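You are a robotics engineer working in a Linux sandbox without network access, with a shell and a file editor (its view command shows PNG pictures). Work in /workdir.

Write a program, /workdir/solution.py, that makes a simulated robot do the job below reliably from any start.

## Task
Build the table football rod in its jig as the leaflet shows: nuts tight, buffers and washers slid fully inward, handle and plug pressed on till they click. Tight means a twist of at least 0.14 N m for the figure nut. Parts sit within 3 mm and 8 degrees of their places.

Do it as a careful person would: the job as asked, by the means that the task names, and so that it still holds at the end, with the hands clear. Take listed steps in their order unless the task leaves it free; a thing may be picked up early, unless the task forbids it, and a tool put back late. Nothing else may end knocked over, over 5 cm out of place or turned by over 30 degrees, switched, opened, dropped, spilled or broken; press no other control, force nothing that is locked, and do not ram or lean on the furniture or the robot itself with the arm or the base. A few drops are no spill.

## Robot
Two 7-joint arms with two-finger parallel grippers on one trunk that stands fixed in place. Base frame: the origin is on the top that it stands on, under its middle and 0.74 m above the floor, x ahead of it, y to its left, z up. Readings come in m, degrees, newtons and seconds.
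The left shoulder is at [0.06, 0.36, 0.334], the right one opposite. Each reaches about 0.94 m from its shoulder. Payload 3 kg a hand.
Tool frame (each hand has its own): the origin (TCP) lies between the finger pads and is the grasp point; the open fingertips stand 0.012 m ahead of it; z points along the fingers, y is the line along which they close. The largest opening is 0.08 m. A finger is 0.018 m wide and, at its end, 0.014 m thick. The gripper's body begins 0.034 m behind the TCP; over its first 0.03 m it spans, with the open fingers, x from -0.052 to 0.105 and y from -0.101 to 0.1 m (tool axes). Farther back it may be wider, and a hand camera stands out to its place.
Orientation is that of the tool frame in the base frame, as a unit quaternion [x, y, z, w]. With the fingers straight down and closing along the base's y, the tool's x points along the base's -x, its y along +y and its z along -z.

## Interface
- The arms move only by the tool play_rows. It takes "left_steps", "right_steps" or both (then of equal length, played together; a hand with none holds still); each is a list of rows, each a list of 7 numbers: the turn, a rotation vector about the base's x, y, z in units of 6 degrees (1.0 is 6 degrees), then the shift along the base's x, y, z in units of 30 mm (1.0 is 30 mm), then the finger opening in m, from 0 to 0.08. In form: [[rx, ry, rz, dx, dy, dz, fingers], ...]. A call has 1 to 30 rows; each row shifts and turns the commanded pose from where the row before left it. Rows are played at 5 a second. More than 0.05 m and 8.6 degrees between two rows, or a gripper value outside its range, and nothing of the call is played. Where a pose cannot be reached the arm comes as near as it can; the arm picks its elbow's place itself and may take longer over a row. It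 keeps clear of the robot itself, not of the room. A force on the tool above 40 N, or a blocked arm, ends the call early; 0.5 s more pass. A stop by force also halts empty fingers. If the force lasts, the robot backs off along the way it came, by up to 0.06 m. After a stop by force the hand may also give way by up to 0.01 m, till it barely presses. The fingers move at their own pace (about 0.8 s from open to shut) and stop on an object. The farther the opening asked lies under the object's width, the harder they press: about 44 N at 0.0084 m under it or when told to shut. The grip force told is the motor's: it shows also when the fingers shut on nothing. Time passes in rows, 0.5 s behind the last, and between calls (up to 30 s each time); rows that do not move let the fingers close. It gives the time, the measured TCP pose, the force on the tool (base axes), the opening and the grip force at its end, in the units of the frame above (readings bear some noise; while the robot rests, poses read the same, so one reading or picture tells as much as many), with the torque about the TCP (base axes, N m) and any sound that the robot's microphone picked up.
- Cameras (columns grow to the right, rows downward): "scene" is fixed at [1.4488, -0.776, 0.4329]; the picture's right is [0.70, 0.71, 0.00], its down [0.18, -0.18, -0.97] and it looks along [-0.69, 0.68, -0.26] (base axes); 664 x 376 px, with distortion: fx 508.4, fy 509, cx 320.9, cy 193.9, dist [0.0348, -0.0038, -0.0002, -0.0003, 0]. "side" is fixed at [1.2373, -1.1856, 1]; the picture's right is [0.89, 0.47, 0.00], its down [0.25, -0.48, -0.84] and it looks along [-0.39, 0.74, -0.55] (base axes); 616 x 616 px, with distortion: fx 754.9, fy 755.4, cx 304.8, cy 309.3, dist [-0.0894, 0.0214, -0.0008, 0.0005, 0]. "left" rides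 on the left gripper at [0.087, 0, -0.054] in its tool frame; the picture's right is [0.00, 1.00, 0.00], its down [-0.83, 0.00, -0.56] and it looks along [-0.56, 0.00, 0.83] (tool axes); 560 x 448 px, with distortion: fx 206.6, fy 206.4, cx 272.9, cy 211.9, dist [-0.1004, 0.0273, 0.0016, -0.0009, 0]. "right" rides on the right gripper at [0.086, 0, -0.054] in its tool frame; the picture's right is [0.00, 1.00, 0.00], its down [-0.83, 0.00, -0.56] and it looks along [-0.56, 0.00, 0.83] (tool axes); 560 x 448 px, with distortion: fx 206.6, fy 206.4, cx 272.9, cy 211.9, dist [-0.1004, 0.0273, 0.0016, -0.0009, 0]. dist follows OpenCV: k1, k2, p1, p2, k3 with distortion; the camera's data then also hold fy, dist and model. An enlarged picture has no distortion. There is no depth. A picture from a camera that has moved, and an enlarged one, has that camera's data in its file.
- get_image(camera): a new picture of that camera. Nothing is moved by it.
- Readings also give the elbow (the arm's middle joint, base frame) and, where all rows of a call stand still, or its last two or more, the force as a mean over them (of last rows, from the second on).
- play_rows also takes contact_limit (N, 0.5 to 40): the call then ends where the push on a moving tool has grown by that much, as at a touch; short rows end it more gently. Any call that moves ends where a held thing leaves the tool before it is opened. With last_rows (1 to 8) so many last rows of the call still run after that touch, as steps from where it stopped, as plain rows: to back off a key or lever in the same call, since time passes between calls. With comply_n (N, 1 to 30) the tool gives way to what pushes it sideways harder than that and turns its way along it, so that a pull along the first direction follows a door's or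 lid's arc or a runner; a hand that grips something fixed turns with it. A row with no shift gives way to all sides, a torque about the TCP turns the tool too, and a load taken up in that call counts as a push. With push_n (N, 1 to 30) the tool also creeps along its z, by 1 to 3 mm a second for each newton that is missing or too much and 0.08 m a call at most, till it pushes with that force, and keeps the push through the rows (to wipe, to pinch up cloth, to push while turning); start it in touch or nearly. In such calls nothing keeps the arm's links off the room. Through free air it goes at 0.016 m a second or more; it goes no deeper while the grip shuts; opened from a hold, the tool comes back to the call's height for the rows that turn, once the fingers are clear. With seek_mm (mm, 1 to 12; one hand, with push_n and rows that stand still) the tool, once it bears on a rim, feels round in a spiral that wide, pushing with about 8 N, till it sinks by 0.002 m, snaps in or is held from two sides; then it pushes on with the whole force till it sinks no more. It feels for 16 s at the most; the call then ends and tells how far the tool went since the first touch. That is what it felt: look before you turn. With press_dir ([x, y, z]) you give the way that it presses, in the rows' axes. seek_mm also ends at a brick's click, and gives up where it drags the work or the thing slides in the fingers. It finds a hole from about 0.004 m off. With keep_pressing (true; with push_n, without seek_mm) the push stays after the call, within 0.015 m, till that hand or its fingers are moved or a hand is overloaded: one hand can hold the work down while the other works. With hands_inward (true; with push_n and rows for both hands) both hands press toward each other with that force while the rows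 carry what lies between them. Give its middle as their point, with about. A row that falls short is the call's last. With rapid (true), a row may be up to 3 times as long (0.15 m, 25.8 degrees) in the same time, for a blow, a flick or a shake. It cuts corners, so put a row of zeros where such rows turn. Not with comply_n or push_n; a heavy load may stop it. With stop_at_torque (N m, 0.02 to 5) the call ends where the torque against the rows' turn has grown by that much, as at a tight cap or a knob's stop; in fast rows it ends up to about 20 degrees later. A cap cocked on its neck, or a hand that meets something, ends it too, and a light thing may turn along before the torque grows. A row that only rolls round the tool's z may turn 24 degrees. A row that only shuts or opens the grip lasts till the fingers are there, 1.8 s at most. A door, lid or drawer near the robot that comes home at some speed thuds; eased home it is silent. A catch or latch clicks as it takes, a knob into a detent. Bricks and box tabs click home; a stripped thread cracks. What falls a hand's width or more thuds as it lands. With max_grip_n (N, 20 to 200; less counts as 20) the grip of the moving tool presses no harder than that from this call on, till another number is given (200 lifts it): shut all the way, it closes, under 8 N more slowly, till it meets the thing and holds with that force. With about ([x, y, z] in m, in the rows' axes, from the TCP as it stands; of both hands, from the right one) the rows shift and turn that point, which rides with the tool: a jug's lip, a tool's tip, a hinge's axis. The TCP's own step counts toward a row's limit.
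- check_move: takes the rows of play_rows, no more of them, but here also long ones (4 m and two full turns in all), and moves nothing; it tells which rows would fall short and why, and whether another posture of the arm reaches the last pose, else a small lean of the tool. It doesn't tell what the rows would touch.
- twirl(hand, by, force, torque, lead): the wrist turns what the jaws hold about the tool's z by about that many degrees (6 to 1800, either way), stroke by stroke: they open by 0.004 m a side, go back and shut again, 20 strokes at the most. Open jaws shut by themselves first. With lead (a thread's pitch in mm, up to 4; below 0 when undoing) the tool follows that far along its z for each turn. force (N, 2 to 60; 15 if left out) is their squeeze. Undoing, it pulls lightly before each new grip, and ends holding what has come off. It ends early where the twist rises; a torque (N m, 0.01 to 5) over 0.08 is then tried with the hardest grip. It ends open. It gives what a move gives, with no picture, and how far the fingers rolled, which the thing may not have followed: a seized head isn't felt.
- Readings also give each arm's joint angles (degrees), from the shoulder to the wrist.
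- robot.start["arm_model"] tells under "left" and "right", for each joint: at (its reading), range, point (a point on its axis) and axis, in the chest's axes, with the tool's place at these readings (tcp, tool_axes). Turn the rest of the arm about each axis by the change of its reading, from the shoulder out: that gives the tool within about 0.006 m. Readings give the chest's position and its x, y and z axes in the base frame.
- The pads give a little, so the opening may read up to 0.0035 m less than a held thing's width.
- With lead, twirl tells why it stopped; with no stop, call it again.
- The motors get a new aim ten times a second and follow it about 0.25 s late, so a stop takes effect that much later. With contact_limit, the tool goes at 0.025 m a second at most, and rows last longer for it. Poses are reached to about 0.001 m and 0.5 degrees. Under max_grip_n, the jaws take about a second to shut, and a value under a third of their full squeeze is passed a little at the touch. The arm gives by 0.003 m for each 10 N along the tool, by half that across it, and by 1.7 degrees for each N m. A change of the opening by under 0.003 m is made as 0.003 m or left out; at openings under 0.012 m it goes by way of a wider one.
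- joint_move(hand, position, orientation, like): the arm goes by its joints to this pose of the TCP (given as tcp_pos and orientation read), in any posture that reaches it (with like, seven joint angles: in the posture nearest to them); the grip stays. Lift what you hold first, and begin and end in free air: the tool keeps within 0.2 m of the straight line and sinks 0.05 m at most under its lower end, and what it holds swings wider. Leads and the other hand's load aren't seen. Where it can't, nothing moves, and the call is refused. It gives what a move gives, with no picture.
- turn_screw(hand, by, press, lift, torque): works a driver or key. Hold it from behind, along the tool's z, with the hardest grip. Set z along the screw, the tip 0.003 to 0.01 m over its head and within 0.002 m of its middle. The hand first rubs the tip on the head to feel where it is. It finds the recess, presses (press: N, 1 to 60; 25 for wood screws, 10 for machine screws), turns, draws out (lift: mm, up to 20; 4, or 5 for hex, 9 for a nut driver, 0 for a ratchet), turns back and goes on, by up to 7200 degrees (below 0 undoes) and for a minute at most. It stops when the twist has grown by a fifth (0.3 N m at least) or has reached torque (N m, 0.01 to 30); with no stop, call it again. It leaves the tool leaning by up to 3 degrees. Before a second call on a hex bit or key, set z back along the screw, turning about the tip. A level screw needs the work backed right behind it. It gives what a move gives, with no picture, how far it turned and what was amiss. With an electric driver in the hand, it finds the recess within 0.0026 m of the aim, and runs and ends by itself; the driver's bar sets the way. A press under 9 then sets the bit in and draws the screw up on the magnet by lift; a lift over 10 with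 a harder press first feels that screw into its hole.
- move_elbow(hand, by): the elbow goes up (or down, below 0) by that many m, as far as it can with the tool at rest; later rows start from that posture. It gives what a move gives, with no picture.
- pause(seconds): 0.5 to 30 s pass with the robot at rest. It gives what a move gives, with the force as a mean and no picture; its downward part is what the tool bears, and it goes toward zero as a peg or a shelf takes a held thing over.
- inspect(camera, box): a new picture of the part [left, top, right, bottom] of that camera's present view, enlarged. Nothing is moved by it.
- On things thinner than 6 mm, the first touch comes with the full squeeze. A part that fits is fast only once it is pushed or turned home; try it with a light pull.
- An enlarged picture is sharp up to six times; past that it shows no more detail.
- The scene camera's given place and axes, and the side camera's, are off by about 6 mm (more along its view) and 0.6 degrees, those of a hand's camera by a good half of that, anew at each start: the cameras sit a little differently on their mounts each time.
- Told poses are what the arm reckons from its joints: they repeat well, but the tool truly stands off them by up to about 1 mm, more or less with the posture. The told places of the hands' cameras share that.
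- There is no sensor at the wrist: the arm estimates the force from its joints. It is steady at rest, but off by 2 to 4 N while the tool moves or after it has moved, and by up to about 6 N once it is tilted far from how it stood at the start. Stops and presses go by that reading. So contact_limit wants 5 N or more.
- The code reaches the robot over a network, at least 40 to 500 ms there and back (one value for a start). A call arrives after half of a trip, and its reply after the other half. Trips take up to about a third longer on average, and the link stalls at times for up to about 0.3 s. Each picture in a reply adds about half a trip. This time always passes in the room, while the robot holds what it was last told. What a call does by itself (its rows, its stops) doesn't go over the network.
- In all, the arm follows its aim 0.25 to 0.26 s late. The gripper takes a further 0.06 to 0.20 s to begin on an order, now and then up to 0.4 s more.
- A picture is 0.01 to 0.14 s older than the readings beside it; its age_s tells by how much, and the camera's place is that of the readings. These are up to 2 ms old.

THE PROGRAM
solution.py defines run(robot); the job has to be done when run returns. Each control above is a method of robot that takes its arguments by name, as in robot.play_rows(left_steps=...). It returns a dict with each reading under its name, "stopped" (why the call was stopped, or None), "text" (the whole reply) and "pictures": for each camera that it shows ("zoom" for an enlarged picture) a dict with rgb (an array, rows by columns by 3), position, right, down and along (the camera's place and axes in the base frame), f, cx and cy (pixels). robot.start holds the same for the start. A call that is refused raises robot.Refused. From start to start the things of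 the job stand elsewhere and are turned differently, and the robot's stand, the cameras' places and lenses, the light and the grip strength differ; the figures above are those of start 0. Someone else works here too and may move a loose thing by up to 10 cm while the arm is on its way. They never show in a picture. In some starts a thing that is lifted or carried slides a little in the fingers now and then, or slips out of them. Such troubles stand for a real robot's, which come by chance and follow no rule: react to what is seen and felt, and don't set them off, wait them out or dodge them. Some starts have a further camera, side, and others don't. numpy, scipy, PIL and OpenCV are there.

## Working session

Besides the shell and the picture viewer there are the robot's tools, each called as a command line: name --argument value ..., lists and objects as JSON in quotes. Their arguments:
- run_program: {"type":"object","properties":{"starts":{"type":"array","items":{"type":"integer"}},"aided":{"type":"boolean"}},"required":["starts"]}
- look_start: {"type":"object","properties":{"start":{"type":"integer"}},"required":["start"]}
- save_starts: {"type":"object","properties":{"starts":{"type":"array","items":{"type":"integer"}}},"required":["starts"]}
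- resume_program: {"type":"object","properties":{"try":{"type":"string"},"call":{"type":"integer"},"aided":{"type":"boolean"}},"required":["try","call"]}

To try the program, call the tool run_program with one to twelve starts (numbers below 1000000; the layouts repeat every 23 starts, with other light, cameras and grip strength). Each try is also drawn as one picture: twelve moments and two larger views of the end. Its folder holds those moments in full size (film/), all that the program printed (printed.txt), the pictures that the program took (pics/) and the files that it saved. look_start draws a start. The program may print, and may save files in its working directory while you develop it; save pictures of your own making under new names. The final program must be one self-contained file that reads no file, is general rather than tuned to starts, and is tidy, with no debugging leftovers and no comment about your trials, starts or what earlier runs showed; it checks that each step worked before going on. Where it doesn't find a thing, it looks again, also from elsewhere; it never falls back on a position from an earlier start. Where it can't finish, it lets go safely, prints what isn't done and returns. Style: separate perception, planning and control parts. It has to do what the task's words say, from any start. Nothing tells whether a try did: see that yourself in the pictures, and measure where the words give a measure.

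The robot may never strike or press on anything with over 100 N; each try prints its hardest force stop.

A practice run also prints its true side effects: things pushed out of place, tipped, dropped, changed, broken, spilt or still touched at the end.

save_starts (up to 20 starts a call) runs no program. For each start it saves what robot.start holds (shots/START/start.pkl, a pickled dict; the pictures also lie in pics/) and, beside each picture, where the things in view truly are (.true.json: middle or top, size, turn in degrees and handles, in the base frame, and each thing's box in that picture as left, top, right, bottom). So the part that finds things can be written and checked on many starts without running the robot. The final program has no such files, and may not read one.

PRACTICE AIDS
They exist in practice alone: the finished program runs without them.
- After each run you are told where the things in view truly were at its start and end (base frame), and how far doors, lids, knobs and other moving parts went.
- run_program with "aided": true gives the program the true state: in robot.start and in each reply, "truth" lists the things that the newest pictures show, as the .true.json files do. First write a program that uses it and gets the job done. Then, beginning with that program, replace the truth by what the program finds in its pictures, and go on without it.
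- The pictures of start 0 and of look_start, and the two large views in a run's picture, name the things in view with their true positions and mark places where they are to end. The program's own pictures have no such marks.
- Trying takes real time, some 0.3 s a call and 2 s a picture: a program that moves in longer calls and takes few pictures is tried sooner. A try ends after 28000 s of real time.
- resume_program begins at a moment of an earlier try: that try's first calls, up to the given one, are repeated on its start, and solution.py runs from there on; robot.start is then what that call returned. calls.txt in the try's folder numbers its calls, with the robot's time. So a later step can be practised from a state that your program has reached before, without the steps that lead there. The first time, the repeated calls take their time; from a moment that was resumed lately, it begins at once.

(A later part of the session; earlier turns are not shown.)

```bash
cd /workdir && cat src/d_control.py
```

```text
# ============================================================================
# Control
# ============================================================================

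ROW_SHIFT, ROW_TURN, ROW_GRID, ROWS_PER_CALL = 30 * MM, 6.0, 0.1 * MM, 30
TRAVEL, CARRY, NEAR, CREEP = 40 * MM, 25 * MM, 5 * MM, 1 * MM
WIDE_OPEN = 80 * MM
WRIST_MIDDLE = -45.0
WRIST_BEHIND, WRIST_ASIDE, WRIST_REACH = 207 * MM, 88 * MM, 700 * MM
SWING_HEIGHT = 0.17


@dataclass
class Load:
    """A held part: its pose in the tool frame, the grip on it and the pose from which it was taken."""
    kind: Kind
    pose: np.ndarray
    grip: Grip
    taken: np.ndarray


class Arm:
    """One arm with its hand camera. Keeps track of the commanded pose, from which the rows count."""

    def __init__(self, robot, name, readings):
        self.robot, self.name, self.readings = robot, name, readings
        self.side = 1 if name == "left" else -1
        self.aim, self.doubt = self.pose, 0.3
        self.opening, self.load, self.heard, self.failures = WIDE_OPEN, None, "", []
        self.lens = robot.start["pictures"][name]
        camera = np.eye(4)
        axes = np.c_[self.lens["right"], self.lens["down"], self.lens["along"]]
        camera[:3, :3], camera[:3, 3] = Rotation.from_matrix(axes).as_matrix(), self.lens["position"]
        self.mount = inverse(self.pose) @ camera
        self.shoulder = np.add(readings["chest position"], readings["arm_model"][name]["point"][0])

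    @property
    def pose(self):
        pose = shift(*self.readings[self.name + "_tcp_pos"])
        pose[:3, :3] = Rotation.from_quat(self.readings[self.name + "_orientation"]).as_matrix()
        return pose

    @property
    def gap(self):
        return self.readings[self.name + "_finger_gap"]

    @property
    def force(self):
        return np.array(self.readings[self.name + "_contact_force"])

    def bearing(self, tool):
        x, y, _ = origin(tool) - self.shoulder
        return np.degrees(np.arctan2(y, x))

    def reaches(self, tool):
        x, y, z = apply(inverse(tool), self.shoulder)
        return np.hypot(np.hypot(x, y) - WRIST_ASIDE, z + WRIST_BEHIND) < WRIST_REACH

    def has_failed_at(self, tool):
        """Whether an earlier grip from about this tool pose came to nothing."""
        return any(is_near(tool, failure, 5 * MM, 10) for failure in self.failures)

    def wrist_turn(self, tool):
        """How far from the middle of its range the last joint stands at this tool pose, with the elbow up."""
        return wrapped(self.side * (tool_yaw(tool) - self.bearing(tool)) - WRIST_MIDDLE)

    def yaw(self, tool):
        """The tool's yaw, counted within the wrist's range."""
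        return self.bearing(tool) + self.side * (self.wrist_turn(tool) + WRIST_MIDDLE)

    def steps_to(self, goal, pace):
        """How many rows the way from the commanded pose to the goal takes."""
        gap = difference(goal, self.aim)
        swing = max(abs(self.yaw(goal) - self.yaw(self.aim)), length(gap[3:]))
        return int(max(1, np.ceil(length(gap[:3]) / pace), np.ceil(swing / min(7.5, 1.0 + 300 * pace))))

    def rows_through(self, poses):
        """Rows that lead the commanded pose through the poses."""
        rows = []
        for pose in poses:
            step = difference(pose, self.aim)
            step = np.r_[np.round(step[:3] / ROW_GRID) * ROW_GRID, np.round(step[3:], 2)]
            self.aim = shift(*(origin(self.aim) + step[:3])) @ turn(*step[3:]) @ shift(*-origin(self.aim)) @ self.aim
            rows.append([*(step[3:] / ROW_TURN).tolist(), *(step[:3] / ROW_SHIFT).tolist(), float(self.opening)])
        return rows

    def rows_to(self, goal, count):
        """Rows along a straight line, with the yaw going the way that the wrist allows."""
        start, yaws = self.aim, (self.yaw(self.aim), self.yaw(goal))
        leans = [turn(z=-yaw) @ shift(*-origin(pose)) @ pose for yaw, pose in zip(yaws, (start, goal))]
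        lean_change = rotation_vector(leans[1] @ inverse(leans[0]))
        return self.rows_through(
            shift(*((1 - t) * origin(start) + t * origin(goal))) @ turn(z=(1 - t) * yaws[0] + t * yaws[1])
            @ turn(*(t * lean_change)) @ leans[0] for t in np.arange(1, count + 1) / count)

    def still_rows(self, count):
        return [[0.0] * 6 + [float(self.opening)]] * count

    def note(self, reply):
        self.readings.update(reply)
        self.heard += str(reply.get("heard") or "")
        return reply

    def lose_aim(self):
        """After a stop the commanded pose is wherever the robot left it."""
        self.aim, self.doubt = self.pose, 25.0

    def play(self, rows, **limits):
        return play({self: rows}, **limits)

    def trust_reading(self):
        """At rest in free air the reading scatters about the commanded pose, so it tells where that is."""
        gain = self.doubt / (self.doubt + 1.0)
        step = gain * difference(self.pose, self.aim)
        self.aim = shift(*(origin(self.aim) + step[:3])) @ turn(*step[3:]) @ shift(*-origin(self.aim)) @ self.aim
        self.doubt = self.doubt * (1 - gain) + 0.02

    def move(self, *goals, pace=TRAVEL, settle=4):
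        move({self: goals}, pace, settle)

    def swing(self, goal):
        """Goes to the goal by the joints, into the posture with the elbow up."""
        if self.aim[2, 3] < SWING_HEIGHT - 2 * MM:
            self.move(at_height(self.aim, SWING_HEIGHT), settle=0)
        posture = [-self.side * self.bearing(goal), 10, 0, 135, 0, 40, self.wrist_turn(goal) + WRIST_MIDDLE]
        reply = self.note(self.robot.joint_move(
            hand=self.name, position=origin(goal).tolist(), like=[float(angle) for angle in posture],
            orientation=Rotation.from_matrix(goal[:3, :3]).as_quat().tolist()))
        if reply["stopped"]:
            self.lose_aim()
            raise Trouble(f"a move was stopped: {reply['stopped']}")
        self.aim, self.doubt = goal, 1.0

    def travel(self, goal, height, pace=TRAVEL):
        """Goes to the goal by way of that height. Rows wind the arm up in time, so long empty ways go by the joints."""
        if not self.load and (length(origin(goal) - origin(self.aim)) > 0.2
                              or abs(self.readings[self.name + "_joint angles"][2]) > 45):
            with contextlib.suppress(self.robot.Refused):
                self.swing(at_height(goal, max(goal[2, 3], SWING_HEIGHT)))
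        over = [at_height(pose, height) for pose in (self.aim, goal) if pose[2, 3] < height - 2 * MM]
        self.move(*over, goal, pace=pace)

    def feel(self, goal, pace, limit):
        """Goes toward the goal till the push has grown by the limit; returns why it stopped, or None."""
        return play(rows_along({self: [goal]}, pace, 2), contact_limit=limit)

    def set_fingers(self, opening):
        self.opening = float(np.clip(opening, 0, WIDE_OPEN))
        self.play(self.still_rows(3))

    def holds(self, grip):
        return -4.5 * MM < self.gap - grip.width < 1.5 * MM and self.readings[self.name + "_finger_force"] > 1.5

    def let_go(self, width):
        self.load = None
        self.set_fingers(width + 10 * MM)

    def press(self, way, travel, force):
        """Pushes on along the way in short steps, up to that force; returns whether something clicked."""
        self.heard, start, unloaded = "", self.aim, self.force
        for distance in np.arange(1.5 * MM, travel, 1.5 * MM):
            stopped = play(rows_along({self: [moved(start, distance * way)]}, CREEP, 2))
            if self.clicked or stopped or (unloaded - self.force) @ way > force:
                break
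        self.move(moved(self.aim, (origin(self.pose) - origin(self.aim)) @ way * way), pace=NEAR)
        return self.clicked

    @property
    def clicked(self):
        return "snap" in self.heard or "click" in self.heard

    def twirl(self, angle, torque):
        """Turns a nut down; returns whether the twist has reached the torque."""
        reply = self.note(self.robot.twirl(hand=self.name, by=float(np.clip(angle, 6, 1800)), force=40,
                                           torque=torque, lead=THREAD_PITCH / MM))
        self.opening = float(np.clip(self.gap, 0, WIDE_OPEN))
        self.lose_aim()
        return "torque asked" in (reply["stopped"] or "")

    def picture(self):
        picture = self.robot.get_image(camera=self.name)["pictures"][self.name]
        return View(picture, self.pose, self.mount, self.gap)

    def close_up(self, points, margin=8):
        """An enlarged picture of the part of the view in which the points lie."""
        whole = View(self.lens, self.pose, self.mount, self.gap)
        pixels = whole.project(points)
        low = np.clip(pixels.min(axis=0) - margin, 0, whole.size - 24)
        high = np.clip(pixels.max(axis=0) + margin, low + 20, whole.size - 1)
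        reply = self.robot.inspect(camera=self.name, box=[int(v) for v in (*low, *high)])
        return View(reply["pictures"]["zoom"], self.pose, self.mount, self.gap)


def rows_along(ways, pace, settle):
    """For each arm, rows through its goals; the arms keep in step."""
    rows = {arm: [] for arm in ways}
    for goals in zip(*ways.values()):
        count = max(arm.steps_to(goal, pace) for arm, goal in zip(ways, goals))
        for arm, goal in zip(ways, goals):
            rows[arm] += arm.rows_to(goal, count)
    return {arm: rows[arm] + arm.still_rows(settle) for arm in ways}


def play(rows, **limits):
    """Plays each arm's rows; returns why they were stopped, or None."""
    lead = next(iter(rows))
    for first in range(0, len(rows[lead]), ROWS_PER_CALL):
        steps = {arm.name + "_steps": rows[arm][first:first + ROWS_PER_CALL] for arm in rows}
        reply = lead.note(lead.robot.play_rows(**steps, **limits))
        if reply["stopped"]:
            for arm in rows:
                arm.lose_aim()
            return reply["stopped"]
    return None


def move(ways, pace=TRAVEL, settle=4):
    """Moves each arm through free air along its goals."""
    stopped = play(rows_along(ways, pace, settle))
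    if stopped:
        raise Trouble(f"a move was stopped: {stopped}")
    for arm in ways:
        if not is_near(arm.pose, arm.aim, 8 * MM, 3):
            arm.lose_aim()
            raise Trouble(f"the {arm.name} arm fell short of its goal")
        if settle:
            arm.trust_reading()
```

```bash
cd /workdir && sed -n 1,340p src/e_task.py
```

```text
# ============================================================================
# Task
# ============================================================================

# How far a part may be from where it is expected: along and about the base's x, y and z.
IN_JIG = (1.5 * MM, 1.5 * MM, 0.3 * MM, 0.1, 0.1, 1.0)
IN_SPACE = (1.5 * MM, 2 * MM, 1.5 * MM, 0.3, 0.1, 0.5)
UNSEATED = (2 * MM, 2 * MM, 2 * MM, 2.0, 2.0, 2.0)
ON_ROD = (0.7 * MM, 6 * MM, 0.3 * MM, 1.0, 0.1, 1.0)
ON_STUD = (0.5 * MM, 0.5 * MM, 4 * MM, 0.5, 0.5, 1.0)

# Spots from which the bench is surveyed: ahead of and to the left of the jig's middle.
SURVEY_SPOTS = ((0.035, 0.255), (0.035, -0.185), (0.035, 0.05), (0.11, 0.38), (0.11, -0.3), (-0.05, 0.2), (-0.05, -0.2))
TOUCH = 6.0
NUT_TORQUES = (0.21, 0.16)


class Worker:
    """Looking and handling, with two arms at one bench."""

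    def __init__(self, robot):
        readings = dict(robot.start)
        self.robot = robot
        self.right, self.left = self.arms = [Arm(robot, name, readings) for name in ("right", "left")]
        self.bench = None
        self.setbacks = (Trouble, robot.Refused, cv2.error, ValueError, LookupError)

    def arm_at(self, *poses):
        return self.left if sum(pose[1, 3] for pose in poses) > 0 else self.right

    def park(self, arm):
        rest = tool_down((0.45, 0.52 * arm.side, 0.28))
        if length(origin(arm.aim) - origin(rest)) > 0.02:
            arm.travel(rest, 0.16)

    def use(self, arm):
        """Gets the other arm out of this arm's way."""
        self.park(self.left if arm is self.right else self.right)
        return arm

    # ---- looking ----

    def close_up(self, arm, kind, pose, margin):
        points = apply(pose, kind.points)
        return arm.close_up(np.vstack([points + offset for offset in margin * np.vstack([np.eye(3), -np.eye(3)])]))

    def measure(self, arm, kind, guess, spread, search=5 * MM, covers=(), views=()):
        """The pose of a part that is expected near the guess, from a close-up and any earlier views."""
        if arm.load and arm.load.kind is not ROD:
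            covers = [*covers, Part(arm.load.kind, arm.pose @ arm.load.pose)]
        views = [*views, self.close_up(arm, kind, guess, search)]
        pose, share = fit_pose(views, with_covers([*kind.shape, *kind.stand], guess, covers), guess, spread, search)
        if share < 0.45:
            raise Trouble(f"the {kind.name} is not where it was expected")
        return pose

    def confirm(self, arm, part):
        """Renews a loose part's pose from over it, and in doubt from two sides; returns whether it lies as expected."""
        bench, kind, expected = self.bench, part.kind, part.pose
        shape = with_covers([*kind.shape, *kind.stand], expected, bench.neighbours(part) + bench.rods)
        view = self.close_up(arm, kind, expected, 8 * MM)
        part.pose, share = fit_pose([view], shape, expected, lying_spread(kind), 8 * MM)
        if share > (0.45 if part.studied else 0.75):
            return np.abs(apply(part.pose, kind.points) - apply(expected, kind.points)).max() < 3 * MM
        bench.loose.remove(part)
        seen = self.look_closer(Part(kind, expected))
        if seen is None:
            raise Trouble(f"the {kind.name} is not where it was expected")
        bench.loose.append(seen)
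        return False

    def look_down(self, arm, yaw, target):
        height = self.bench.clear_height
        self.use(arm).travel(camera_over(arm, yaw, target, height), height, CARRY if arm.load else TRAVEL)

    def locate(self, arm, kind, guess):
        """The pose of a fitted part from two views, which also tell its height."""
        self.look_down(arm, -90 * arm.side, origin(guess) + (40 * MM, 0, 0))
        first = self.close_up(arm, kind, guess, 6 * MM)
        self.look_down(arm, -90 * arm.side, origin(guess) - (40 * MM, 0, 0))
        return self.measure(arm, kind, guess, IN_SPACE, views=[first])

    def look_at_load(self, arm):
        """Renews the held part's pose in the tool frame; returns its pose in the base frame."""
        load = arm.load
        if not arm.holds(load.grip):
            raise Trouble(f"the {load.kind.name} has slipped out of the fingers")
        held = held_pose(self.close_up(arm, load.kind, arm.pose @ load.pose, 10 * MM), load.kind, load.pose)
        if held is None:
            raise Trouble(f"the {load.kind.name} does not show in the fingers as it should")
        load.pose = held
        return arm.pose @ held

    def calibrate_on_jig(self, arm):
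        """Finds the outer nest on the arm's side, and by it how the arm's camera sits; returns the nest's place."""
        for x, y in ((0.49, 0.17), (0.55, 0.05), (0.45, 0.32)):
            self.use(arm).travel(survey_pose(arm, x, y * arm.side), 0.16)
            seen = Chart(arm.picture(), 0.01).sightings([NEST], 0.7)
            if len(seen) >= 2:
                nest, views = max(seen, key=lambda part: arm.side * part.pose[1, 3]).pose, []
                for pose in calibration_poses(arm, nest):
                    arm.move(pose)
                    views.append(arm.close_up(apply(nest, box((-38, 38), (-32, 32), (-22, 14)))))
                mount, nest, share = calibrate(views, nest)
                if share > 0.4:
                    arm.mount = mount
                    return origin(nest)
        raise Trouble("the jig was not found")

    def find_jig(self):
        right, left = (self.calibrate_on_jig(arm) for arm in self.arms)
        if abs(length(left - right) - 2 * NEST_PITCH) > 4 * MM:
            raise Trouble("the nests do not stand as the jig's do")
        self.bench = Bench(levelled(through(right, left)))

    def chart(self, view, parts):
        """The chart of a view, without the jig, what is fitted in it and these parts."""
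        bench = self.bench
        covers = [points for part in bench.nests + bench.fitted + parts for points in part.outlines]
        return Chart(view, bench.mat, covers, bench.plate.outlines[0])

    def survey(self, ahead, aside):
        """Looks down on a strip of the bench and renews what is known of it; returns the view."""
        bench = self.bench
        x, y, _ = origin(bench.jig) + (ahead, aside, 0)
        arm = self.use(self.arm_at(shift(x, y)))
        arm.opening = WIDE_OPEN
        arm.travel(survey_pose(arm, x, y), bench.clear_height)
        view = arm.picture()

        def shown(parts, least):
            for seen in parts:
                if abs(seen.pose[1, 3] - y) < 0.26:
                    part = recognised(self.close_up(arm, seen.kind, seen.pose, 14 * MM), seen, bench.mat, least)
                    if part:
                        yield part

        bench.loose = [part for part in bench.loose if abs(part.pose[1, 3] - y) >= 0.26] + [*shown(bench.loose, 0.7)]
        if bench.lacks(ROD):
            bench.loose += itertools.islice(shown(self.chart(view, []).sightings([ROD]), 0.55), 1)
        for part in shown(self.chart(view, bench.loose).sightings([FRONT, HANDLE, PLUG, NUT, BUFFER, WASHER]), 0.55):
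            bench.add_loose(part)
        bench.note_ground(self.chart(view, bench.all_of(ROD)), y)
        return view

    def look_closer(self, seen):
        """The part, however it lies, that shows from two sides near a sighting; or None."""
        arm, views = self.use(self.arm_at(seen.pose)), []
        for yaw in (0, -90 * arm.side):
            arm.travel(viewpoint(arm.mount, seen.middle, yaw, 25, 0.19), self.bench.clear_height)
            views.append(self.close_up(arm, seen.kind, seen.pose, 25 * MM))
        return found_astray(views, seen)

    def survey_bench(self):
        """Surveys both halves of the bench and, while a part is missing, looks closer and from more spots."""
        bench, views = self.bench, [self.survey(*SURVEY_SPOTS[0])]
        for spot in SURVEY_SPOTS[1:]:
            views.append(self.survey(*spot))
            for kind, view in itertools.product(COUNTS, views):
                if kind is not ROD and bench.lacks(kind):
                    for seen in self.chart(view, bench.loose).sightings([kind], 0.25)[:2]:
                        if bench.lacks(kind):
                            bench.add_loose(self.look_closer(seen))
            if not any(map(bench.lacks, COUNTS)):
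                return
            views = []

    def loose_parts(self, kind):
        if not self.bench.all_of(kind):
            raise Trouble(f"no {kind.name} was found")
        return self.bench.all_of(kind)

    # ---- handling ----

    def hover(self, tool):
        """The pose over a tool pose at the bench from which the hand looks before it goes down."""
        return at_height(tool, max(self.bench.mat + 55 * MM, tool[2, 3] + 35 * MM))

    def take(self, arm, part, grip, tool, opening):
        """Grips a loose part and lifts it off; returns False instead where it lies otherwise than was planned for."""
        bench, kind, expected = self.bench, part.kind, part.pose
        arm.opening = opening
        try:
            self.use(arm).travel(self.hover(tool), bench.clear_height)
            if not self.confirm(arm, part):
                return False
            tool = part.pose @ inverse(expected) @ tool
            out = way_out(bench, part, tool, grip.width)
            self.grasp(arm, kind, grip, tool)
        except Trouble:
            arm.failures.append(tool)
            raise
        bench.loose.remove(part)
        pose = spun_toward(part.pose, -tool[:3, 2]) if kind in ROUND else part.pose
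        arm.load = Load(kind, inverse(tool) @ pose, grip, moved(pose, out))
        free = moved(tool, out)
        arm.move(raised(tool, MM), raised(free, MM), raised(free, 15 * MM), pace=3 * MM, settle=0)
        return True

    def grasp(self, arm, kind, grip, tool):
        arm.move(raised(self.hover(tool), -7 * MM), pace=NEAR, settle=0)
        if arm.feel(tool, 3 * MM, TOUCH + 2) and arm.pose[2, 3] > tool[2, 3] + 1.5 * MM:
            raise Trouble(f"the fingers met something on the way to the {kind.name}")
        arm.set_fingers(grip.width - grip.squeeze)
        if not arm.holds(grip):
            raise Trouble(f"the fingers missed the {kind.name}")

    def fetch(self, kind, seat, arm=None, keyed=True):
        """Takes a loose part of that kind for the seat; returns the arm that holds it."""
        bench, grips, later = self.bench, fitting_grips(kind), seat if keyed else None
        for _ in range(10):
            parts = in_turn(bench, self.loose_parts(kind), seat)[:1 if arm else None]
            for part in parts:
                hand = arm or self.arm_at(part.pose, seat)
                way = way_in(bench.relief([part]), hand, grips, part.pose, later)
                if way:
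                    break
            if way and self.take(hand, part, *way):
                return hand
            if not way and not self.set_aside(parts + bench.neighbours(parts[0])):
                break
        raise Trouble(f"no {kind.name} can be gripped")

    def set_aside(self, parts):
        """Sets out to lay one of the parts where the hand can take it for fitting; returns whether there is a way."""
        for part in parts:
            arm = self.arm_at(part.pose)
            way = way_in(self.bench.relief([part]), arm, shifting_grips(part.kind), part.pose)
            if way:
                if self.take(arm, part, *way):
                    self.lay_down(arm, free_place(self.bench, arm))
                return True
        return False

    def lay_down(self, arm, place):
        """Lays the held part at that place or, without one, back where it was taken."""
        bench, load = self.bench, arm.load
        place = load.taken if place is None else place
        arm.travel(self.hover(release_pose(load, place)), bench.clear_height, CARRY)
        with contextlib.suppress(Trouble):
            self.look_at_load(arm)
        tool = release_pose(load, place)
        arm.move(raised(tool, 20 * MM), pace=NEAR, settle=0)
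        arm.feel(tool, 2 * MM, TOUCH)
        arm.let_go(load.grip.width)
        arm.move(self.hover(arm.aim), pace=2 * NEAR)
        bench.loose.append(Part(load.kind, place))
        self.confirm(arm, bench.loose[-1])

    def tool_for(self, arm, pose):
        """The tool pose that gives the held part this pose."""
        tool = pose @ inverse(arm.load.pose)
        if lean(tool) > 20 + length(arm.load.grip.slant):
            raise Trouble(f"the {arm.load.kind.name} has swung too far in the fingers")
        return tool

    def insert(self, arm, entry, way, depth, step):
        """Leads the held part along the way through the entry pose and that much deeper.

        Where it meets something it tries again beside, step by step. Returns the offset that worked.
        """
        start = self.tool_for(arm, moved(entry, -6 * MM * way))
        arm.travel(start, self.bench.clear_height, CARRY)
        for aside in search_pattern(way, step):
            self.look_at_load(arm)
            start = self.tool_for(arm, moved(entry, aside - 4 * MM * way))
            arm.move(start, pace=NEAR)
            arm.feel(moved(start, (depth + 4 * MM) * way), CREEP, TOUCH)
            with contextlib.suppress(Trouble):
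                if (origin(self.look_at_load(arm)) - origin(entry)) @ way > depth - 2 * MM:
                    return aside
            arm.move(moved(start, -2 * MM * way), pace=2 * MM)
        raise Trouble(f"the {arm.load.kind.name} does not go on")

    def leave(self, arm, kind, pose):
        """Lets go of a part that has been put on, and rises off it."""
        self.bench.fitted.append(Part(kind, pose))
        arm.let_go(arm.load.grip.width)
        arm.move(raised(arm.aim, 35 * MM), pace=2 * NEAR)

    def get_behind(self, arm, face, opening):
        """Puts the fingers on the rod's axis just outside of that face, ready to push it."""
        arm.opening = opening + (14 * MM if opening else 0)
        tool = tool_down(apply(face, (0, FINGER_EDGE + 5 * MM, 3 * MM)), heading(face) - 90)
        self.use(arm).travel(raised(tool, 28 * MM), self.bench.clear_height)
        if arm.feel(tool, 3 * MM, TOUCH + 2):
            raise Trouble("the fingers met something beside the rod")
        arm.set_fingers(opening)

    def put_down(self):
        """Lays back what is still held and lifts the hands clear."""
        if all(arm.load for arm in self.arms):
            for arm in self.arms:
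                self.catch_rod(arm)
            self.lay_rod_back()
        for arm in self.arms:
            with contextlib.suppress(Trouble):
                if arm.load and arm.holds(arm.load.grip):
                    self.lay_down(arm, None if tilt(arm.load.taken) < 5 else free_place(self.bench, arm))
        self.lift_hands()

    def recover(self):
        self.put_down()
        if self.bench:
            self.survey_bench()

    def catch_rod(self, arm):
        """If the rod has dropped out of this hand, gropes for it downward till it lies well between the pads."""
        grip, lowest = arm.load.grip, self.bench.mat + 14 * MM
        catches, touched = 2 if arm.holds(grip) else 0, False
        while catches < 2 and not touched and arm.aim[2, 3] > lowest + MM:
            arm.set_fingers(44 * MM)
            touched = arm.feel(at_height(arm.aim, max(arm.aim[2, 3] - 7 * MM, lowest)), 3 * MM, TOUCH + 2)
            arm.set_fingers(grip.width - grip.squeeze)
            catches += arm.holds(grip)

    def lay_rod_back(self):
        height = max(arm.aim[2, 3] for arm in self.arms) + 35 * MM
        tools = {arm: arm.load.taken @ inverse(arm.load.pose) for arm in self.arms}
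        move({arm: [at_height(arm.aim, height), at_height(tool, height), raised(tool, 20 * MM)]
              for arm, tool in tools.items()}, 2 * NEAR)
        play(rows_along({arm: [tool] for arm, tool in tools.items()}, 2 * MM, 2), contact_limit=TOUCH)
        self.let_rod_go()

    def let_rod_go(self):
        for arm in self.arms:
            arm.load, arm.opening = None, 30 * MM
        play({arm: arm.still_rows(3) for arm in self.arms})
        move({arm: [raised(arm.aim, 45 * MM)] for arm in self.arms}, 2 * NEAR)

    def lift_hands(self):
        for arm in self.arms:
            arm.load = None
            if arm.aim[2, 3] < 0.12:
                arm.let_go(arm.gap)
                arm.move(at_height(arm.aim, 0.12), pace=2 * NEAR)
```

```bash
cd /workdir && sed -n 341,640p src/e_task.py
```

```text
class Job(Worker):
    """The leaflet's steps."""

    def steps(self):
        sides = ((-1, "right"), (1, "left"))
        steps = [("finding the jig", self.find_jig), ("finding the parts", self.survey_bench)]
        steps += [(f"figure back {k + 1}", partial(self.fit_back, k)) for k in range(3)]
        steps += [("rod", self.fit_rod)]
        steps += [(f"figure front {k + 1}", partial(self.fit_front, k)) for k in range(3)]
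        for k in range(3):
            steps += [(f"nut {k + 1}", partial(self.put_nut_on, k)), (f"tightening nut {k + 1}", partial(self.tighten, k))]
        for kind, (side, name) in itertools.product((BUFFER, WASHER), sides):
            steps += [(f"{name} {kind.name}", partial(self.put_ring_on, kind, side)),
                      (f"sliding the {name} {kind.name} in", partial(self.slide_in, kind, side))]
        steps += [("handle", self.put_handle_on), ("pressing the handle on", partial(self.press_home, HANDLE)),
                  ("plug", self.put_plug_in), ("pressing the plug in", partial(self.press_home, PLUG))]
        return steps + [(f"checking the {name} rings", partial(self.slide_in, WASHER, side)) for side, name in sides]

    def attempt(self, name, step, tries=6):
        """Does a step; after a setback it is done anew, unless its part has been put on already."""
        before = self.progress
        for setbacks in range(tries):
            try:
                if setbacks:
                    self.recover()
                if self.progress == before:
                    step()
                return True
            except self.setbacks as trouble:
                print(f"{name}: {trouble}")
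        return False

    @property
    def progress(self):
        return len(self.bench.fitted) if self.bench else 0

    def do(self):
        steps = self.steps()
        while steps and self.attempt(*steps[0]):
            steps.pop(0)
        for leave_off in (self.put_down, self.lift_hands, *(partial(self.park, arm) for arm in self.arms)):
            with contextlib.suppress(*self.setbacks):
                leave_off()
        print("Not done: " + ", ".join(name for name, _ in steps) if steps else "The rod is built.")

    # ---- figures and rod ----

    def make_way(self):
        """Moves aside the fronts that could not be gripped any more once the rod and the figures lie in the jig."""
        bench = self.bench
        for _ in range(15):
            relief = bench.relief_with_figures(bench.all_of(FRONT, BACK))
            hindered = [part for part in bench.all_of(FRONT) if not way_in(
                relief, self.arm_at(part.pose), fitting_grips(FRONT), part.pose, bench.seat(1))]
            if not self.set_aside(hindered):
                return

    def check_seated(self, arm, shape):
        """Checks the figure half that was put in last. If it does not sit, it counts as a loose part again."""
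        part, seen = self.bench.fitted.pop(), None
        with contextlib.suppress(Trouble):
            seen = Part(part.kind, self.measure(arm, shape, part.pose, UNSEATED))
        if not part.is_seated_as(seen):
            seen = self.look_closer(part)
        if not part.is_seated_as(seen):
            self.bench.add_loose(seen)
            raise Trouble(f"the {part.kind.name} does not sit in its place")
        self.bench.fitted.append(part)

    def fit_back(self, k):
        bench = self.bench
        if k == 2:
            self.make_way()
        arm = self.fetch(BACK, bench.seat(k))
        self.look_down(arm, tool_yaw(bench.seat(k) @ inverse(arm.load.pose)), origin(bench.seat(k)))
        seat = self.measure(arm, NEST, bench.nests[k].pose, IN_JIG) @ SEAT_IN_NEST
        self.insert(arm, raised(seat, 7 * MM), DOWN, 7.5 * MM, 1.2 * MM)
        self.leave(arm, BACK, seat)
        self.check_seated(arm, BACK)

    def fit_front(self, k):
        bench = self.bench
        arm = self.fetch(FRONT, bench.seat(k))
        self.look_down(arm, tool_yaw(bench.seat(k) @ inverse(arm.load.pose)), origin(bench.seat(k)))
        seat = self.measure(arm, BACK, bench.seat(k), IN_JIG, covers=[Part(ROD_PIECE, bench.seat(k))])
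        self.insert(arm, raised(seat, STUD_TIP), DOWN, 7 * MM, 0.8 * MM)
        arm.feel(self.tool_for(arm, raised(seat, -0.5 * MM)), 2 * MM, TOUCH)
        self.leave(arm, FRONT, seat)
        self.check_seated(arm, FIGURE)

    def see_hole(self, arm, guess):
        mouth = cross_hole(arm.close_up(apply(guess, box((-14, 14), (-14, 14), (6, 7)))), guess)
        if mouth is None:
            raise Trouble("a hole of the rod does not show")
        return mouth

    def take_rod(self):
        """Grips the rod with both hands, each so that its camera looks down on an outer hole."""
        bench, grip = self.bench, GRIPS[ROD]
        part = self.loose_parts(ROD)[0]
        rod = levelled(part.pose @ inverse(BAND_FROM_MIDDLE_HOLE))

        def tools(height):
            return {arm: [tool_down(apply(rod, (0, arm.side * (NEST_PITCH + 76 * MM), 3 * MM + height)),
                                    heading(rod) + 90 * arm.side)] for arm in self.arms}

        for arm, (tool,) in tools(40 * MM).items():
            arm.opening = 30 * MM
            arm.travel(at_height(tool, 0.16), 0.16)
        move(tools(40 * MM))
        mouths = [self.see_hole(arm, rod @ shift(y=arm.side * NEST_PITCH)) for arm in self.arms]
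        if abs(length(mouths[1] - mouths[0]) - 2 * NEST_PITCH) > 3 * MM:
            raise Trouble("the rod's holes do not show where they belong")
        rod = at_height(through(*mouths), rod[2, 3])
        move(tools(25 * MM), NEAR, settle=0)
        if play(rows_along(tools(0), 3 * MM, 2), contact_limit=TOUCH + 2):
            raise Trouble("the fingers met something on the way to the rod")
        for arm in self.arms:
            arm.opening = grip.width - grip.squeeze
        play({arm: arm.still_rows(3) for arm in self.arms})
        if not all(arm.holds(grip) for arm in self.arms):
            raise Trouble("the fingers missed the rod")
        bench.loose.remove(part)
        for arm in self.arms:
            arm.load = Load(ROD, inverse(arm.pose) @ rod, grip, rod)
        move(tools(20 * MM), NEAR, settle=0)

    def look_at_rod(self):
        """Renews the held rod's pose from the places of the two holes; returns it."""
        if not all(arm.holds(arm.load.grip) for arm in self.arms):
            raise Trouble("the rod has slipped out of the fingers")
        known = self.right.pose @ self.right.load.pose
        rod = through(*(apply(arm.pose, (0, 0, 3 * MM)) for arm in self.arms))
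        offset = apply(inverse(rod), origin(known))[1]
        rod = rod @ shift(y=offset) @ turn(y=rotation_vector(inverse(rod) @ known)[1])
        holes = [rod @ shift(y=arm.side * NEST_PITCH) for arm in self.arms]
        misses = [apply(inverse(hole), self.see_hole(arm, hole)) for arm, hole in zip(self.arms, holes)]
        aside = np.mean(misses, axis=0)[0]
        roll = rotation_vector(inverse(through(*map(origin, holes))) @ rod)[1] + np.degrees(np.arctan(aside / (6.8 * MM)))
        rod = through(*(apply(hole, (x - aside, y, 0)) for hole, (x, y, _) in zip(holes, misses))) @ turn(y=roll)
        for arm in self.arms:
            arm.load.pose = inverse(arm.pose) @ rod
        return rod

    def fit_rod(self):
        bench = self.bench

        def holding(rod):
            return {arm: [rod @ inverse(arm.load.pose)] for arm in self.arms}

        self.make_way()
        self.take_rod()
        seat, hover = bench.seat(1), STUD_TIP + 12 * MM
        move(holding(at_height(self.right.load.taken, seat[2, 3] + hover + 6 * MM)), 2 * NEAR, settle=0)
        move(holding(raised(seat, hover + 6 * MM)), 2 * NEAR)
        for aside in search_pattern(DOWN, 0.7 * MM):
            for _ in range(4):
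                rod = self.look_at_rod()
                seat = through(*(origin(self.measure(arm, BACK, bench.seat(1 + arm.side), IN_JIG, covers=[
                    Part(ROD_PIECE, rod @ shift(y=arm.side * NEST_PITCH))])) for arm in self.arms))
                miss = difference(rod, moved(raised(seat, hover), aside))
                if length(miss[:2]) < 0.5 * MM and abs(miss[2]) < 2 * MM and abs(miss[4]) < 2 and abs(miss[5]) < 0.15:
                    break
                move(holding(moved(raised(seat, hover), aside)), NEAR)
            if not play(rows_along(holding(moved(raised(seat, 20 * MM), aside)), CREEP, 2), contact_limit=TOUCH + 1):
                play(rows_along(holding(raised(seat, -0.5 * MM)), 2 * MM, 2), contact_limit=TOUCH + 1)
                if all((arm.pose @ arm.load.pose)[2, 3] < seat[2, 3] + 2.5 * MM for arm in self.arms):
                    self.let_rod_go()
                    bench.fitted.append(Part(ROD, seat @ BAND_FROM_MIDDLE_HOLE))
                    return
            move(holding(moved(raised(seat, hover), aside)), 2 * MM)
        raise Trouble("the rod does not go over the studs")

    # ---- nuts ----

    def put_nut_on(self, k):
        bench = self.bench
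        arm = self.fetch(NUT, bench.seat(k), keyed=False)
        yaw = -90 * arm.side
        self.look_down(arm, yaw, origin(bench.seat(k)))
        seat = self.measure(arm, FIGURE, bench.seat(k), IN_JIG)
        entry = shift(*origin(seat)) @ shift(z=STUD_TIP) @ turn(z=heading(arm.pose @ arm.load.pose))
        self.insert(arm, entry, DOWN, 4.7 * MM, 0.8 * MM)
        bench.fitted.append(Part(NUT, raised(seat, HALF_THICKNESS)))
        arm.let_go(arm.load.grip.width)

    def tighten(self, k):
        """Turns the nut down till it sits on the figure and the twist has reached the torque twice in a row."""
        bench, grip = self.bench, GRIPS[NUT]
        seat = shift(*origin(bench.seat(k))) @ shift(z=HALF_THICKNESS)
        arm = self.use(min(self.arms, key=lambda arm: length(origin(arm.aim) - origin(seat))))
        nut, tight, slips = raised(seat, 4 * MM), 0, 0
        if length(origin(arm.aim) - origin(nut)) > 25 * MM:
            arm.opening = grip.width + 12 * MM
            arm.travel(tool_down(origin(nut) + (0, 0, 25 * MM), -90 * arm.side), bench.clear_height)
        for _ in range(10):
            nut = self.measure(arm, NUT, nut, ON_STUD)
            left = nut[2, 3] - seat[2, 3]
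            if tight >= 2 and left < (0.3 + 0.35 * tight) * MM:
                arm.move(raised(arm.aim, 30 * MM), pace=2 * NEAR)
                return
            arm.move(tool_down(origin(nut) + (0, 0, 15.5 * MM), tool_yaw(arm.aim)), pace=2 * MM)
            reached = arm.twirl(360 * max(left, 0) / THREAD_PITCH + 240, NUT_TORQUES[0 if slips < 2 else 1])
            tight, slips = tight + 1 if reached else 0, slips + (not reached and left < 0.4 * MM)
        raise Trouble("the nut does not get tight")

    # ---- what goes on the rod's ends ----

    def rod_end(self, arm):
        """The pose of the rod's end on the arm's side, with y outward."""
        bench, side = self.bench, arm.side
        figure = origin(self.locate(arm, FIGURE, bench.seat(1 + side)))
        end = bench.outward(side, ROD_ENDS[side])
        if side < 0:
            return moved(end, figure - origin(bench.seat(0)))
        band = origin(self.locate(arm, ROD, bench.seat(1) @ BAND_FROM_MIDDLE_HOLE))
        return moved(through(figure, band), (figure - band) / 2) @ shift(y=ROD_ENDS[side] - NEST_PITCH)

    def put_ring_on(self, kind, side):
        arm, seat = self.arm_at(shift(y=side)), self.bench.ring_seat(kind, side)
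        end = self.rod_end(arm)
        self.fetch(kind, end, arm, keyed=False)
        if arm.load.pose[0, 1] < 0:
            arm.load.pose, arm.load.taken = (pose @ turn(z=180) for pose in (arm.load.pose, arm.load.taken))
        self.insert(arm, end @ shift(y=HALF_LENGTHS[kind]), -end[:3, 1], 8 * MM, 1.2 * MM)
        overhang = -apply(inverse(arm.load.pose), FINGER_POINTS)[:, 1].min() - HALF_LENGTHS[kind]
        stand_off = max(0, overhang + 1.3 * MM)
        goal = end @ shift(y=apply(inverse(end), origin(seat))[1] + stand_off)
        arm.feel(self.tool_for(arm, goal), NEAR, TOUCH + 2)
        self.leave(arm, kind, arm.pose @ arm.load.pose)

    def slide_in(self, kind, side):
        """Pushes a ring inward, with the fingers astride the rod, till it is seen at its seat."""
        arm, seat = self.arm_at(shift(y=side)), self.bench.ring_seat(kind, side)
        ring = next(part for part in self.bench.fitted if part.kind is kind and side * part.pose[1, 3] > 0)
        for pushes in range(4):
            guess = seat @ shift(y=apply(inverse(seat), origin(ring.pose))[1], z=-0.6 * MM)
            self.look_down(arm, -90 * side, origin(guess))
            ring.pose = self.measure(arm, kind, guess, ON_ROD, 8 * MM, [Part(ROD_PIECE, guess)])
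            across, short, _ = apply(inverse(seat), origin(ring.pose))
            if short < (1.1 + 0.3 * pushes) * MM:
                return
            self.get_behind(arm, seat @ shift(across, short + HALF_LENGTHS[kind]), 18 * MM)
            arm.feel(moved(arm.aim, -(short + 5 * MM) * seat[:3, 1]), 2 * MM, TOUCH)
            arm.move(moved(arm.aim, 4 * MM * seat[:3, 1]), pace=2 * MM, settle=0)
            arm.move(raised(arm.aim, 30 * MM), pace=NEAR, settle=0)
            ring.pose = seat
        raise Trouble(f"the {kind.name} does not slide fully in")

    def put_handle_on(self):
        arm = self.left
        end = self.rod_end(arm)
        entry, way = end @ shift(y=HALF_LENGTHS[HANDLE]), -end[:3, 1]
        self.fetch(HANDLE, entry, arm)
        self.insert(arm, entry, way, 8 * MM, 1.2 * MM)
        arm.feel(self.tool_for(arm, moved(entry, (HANDLE_BORE - 2 * MM) * way)), 2 * MM, TOUCH + 2)
        self.press_in_grip(arm, way)

    def put_plug_in(self):
        arm = self.left
        handle = next(part for part in self.bench.fitted if part.kind is HANDLE)
        handle.pose = self.locate(arm, HANDLE, handle.pose)
        entry, way = handle.pose @ shift(y=HALF_LENGTHS[HANDLE] + SPIGOT), -handle.pose[:3, 1]
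        self.fetch(PLUG, entry, arm)
        self.insert(arm, entry, way, 6 * MM, 1.2 * MM)
        self.press_in_grip(arm, way)

    def press_in_grip(self, arm, way):
        """Presses the held part home, as hard as a grip can be trusted to, and lets go of it."""
        arm.press(way, 16 * MM, 16)
        pose = arm.pose @ arm.load.pose
        self.leave(arm, arm.load.kind, self.bench.outward(1, apply(inverse(self.bench.seat(1)), origin(pose))[1]))

    def press_home(self, kind):
        """Unless the part has clicked in the grip, pushes on its end with the shut fingers till it does."""
        arm = self.left
        part = next(part for part in self.bench.fitted if part.kind is kind)
        if not arm.clicked:
            part.pose = self.locate(arm, kind, part.pose)
            self.get_behind(arm, part.pose @ shift(y=kind.points[:, 1].max()), 0.0)
            arm.feel(moved(arm.aim, -4 * MM * part.pose[:3, 1]), CREEP, TOUCH)
            clicked = arm.press(-part.pose[:3, 1], 26 * MM, 32)
            arm.move(moved(arm.aim, 6 * MM * part.pose[:3, 1]), pace=2 * MM)
            arm.move(raised(arm.aim, 35 * MM), pace=2 * NEAR)
            if not clicked:
                raise Trouble(f"the {kind.name} has not clicked")


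def run(robot):
    Job(robot).do()
```

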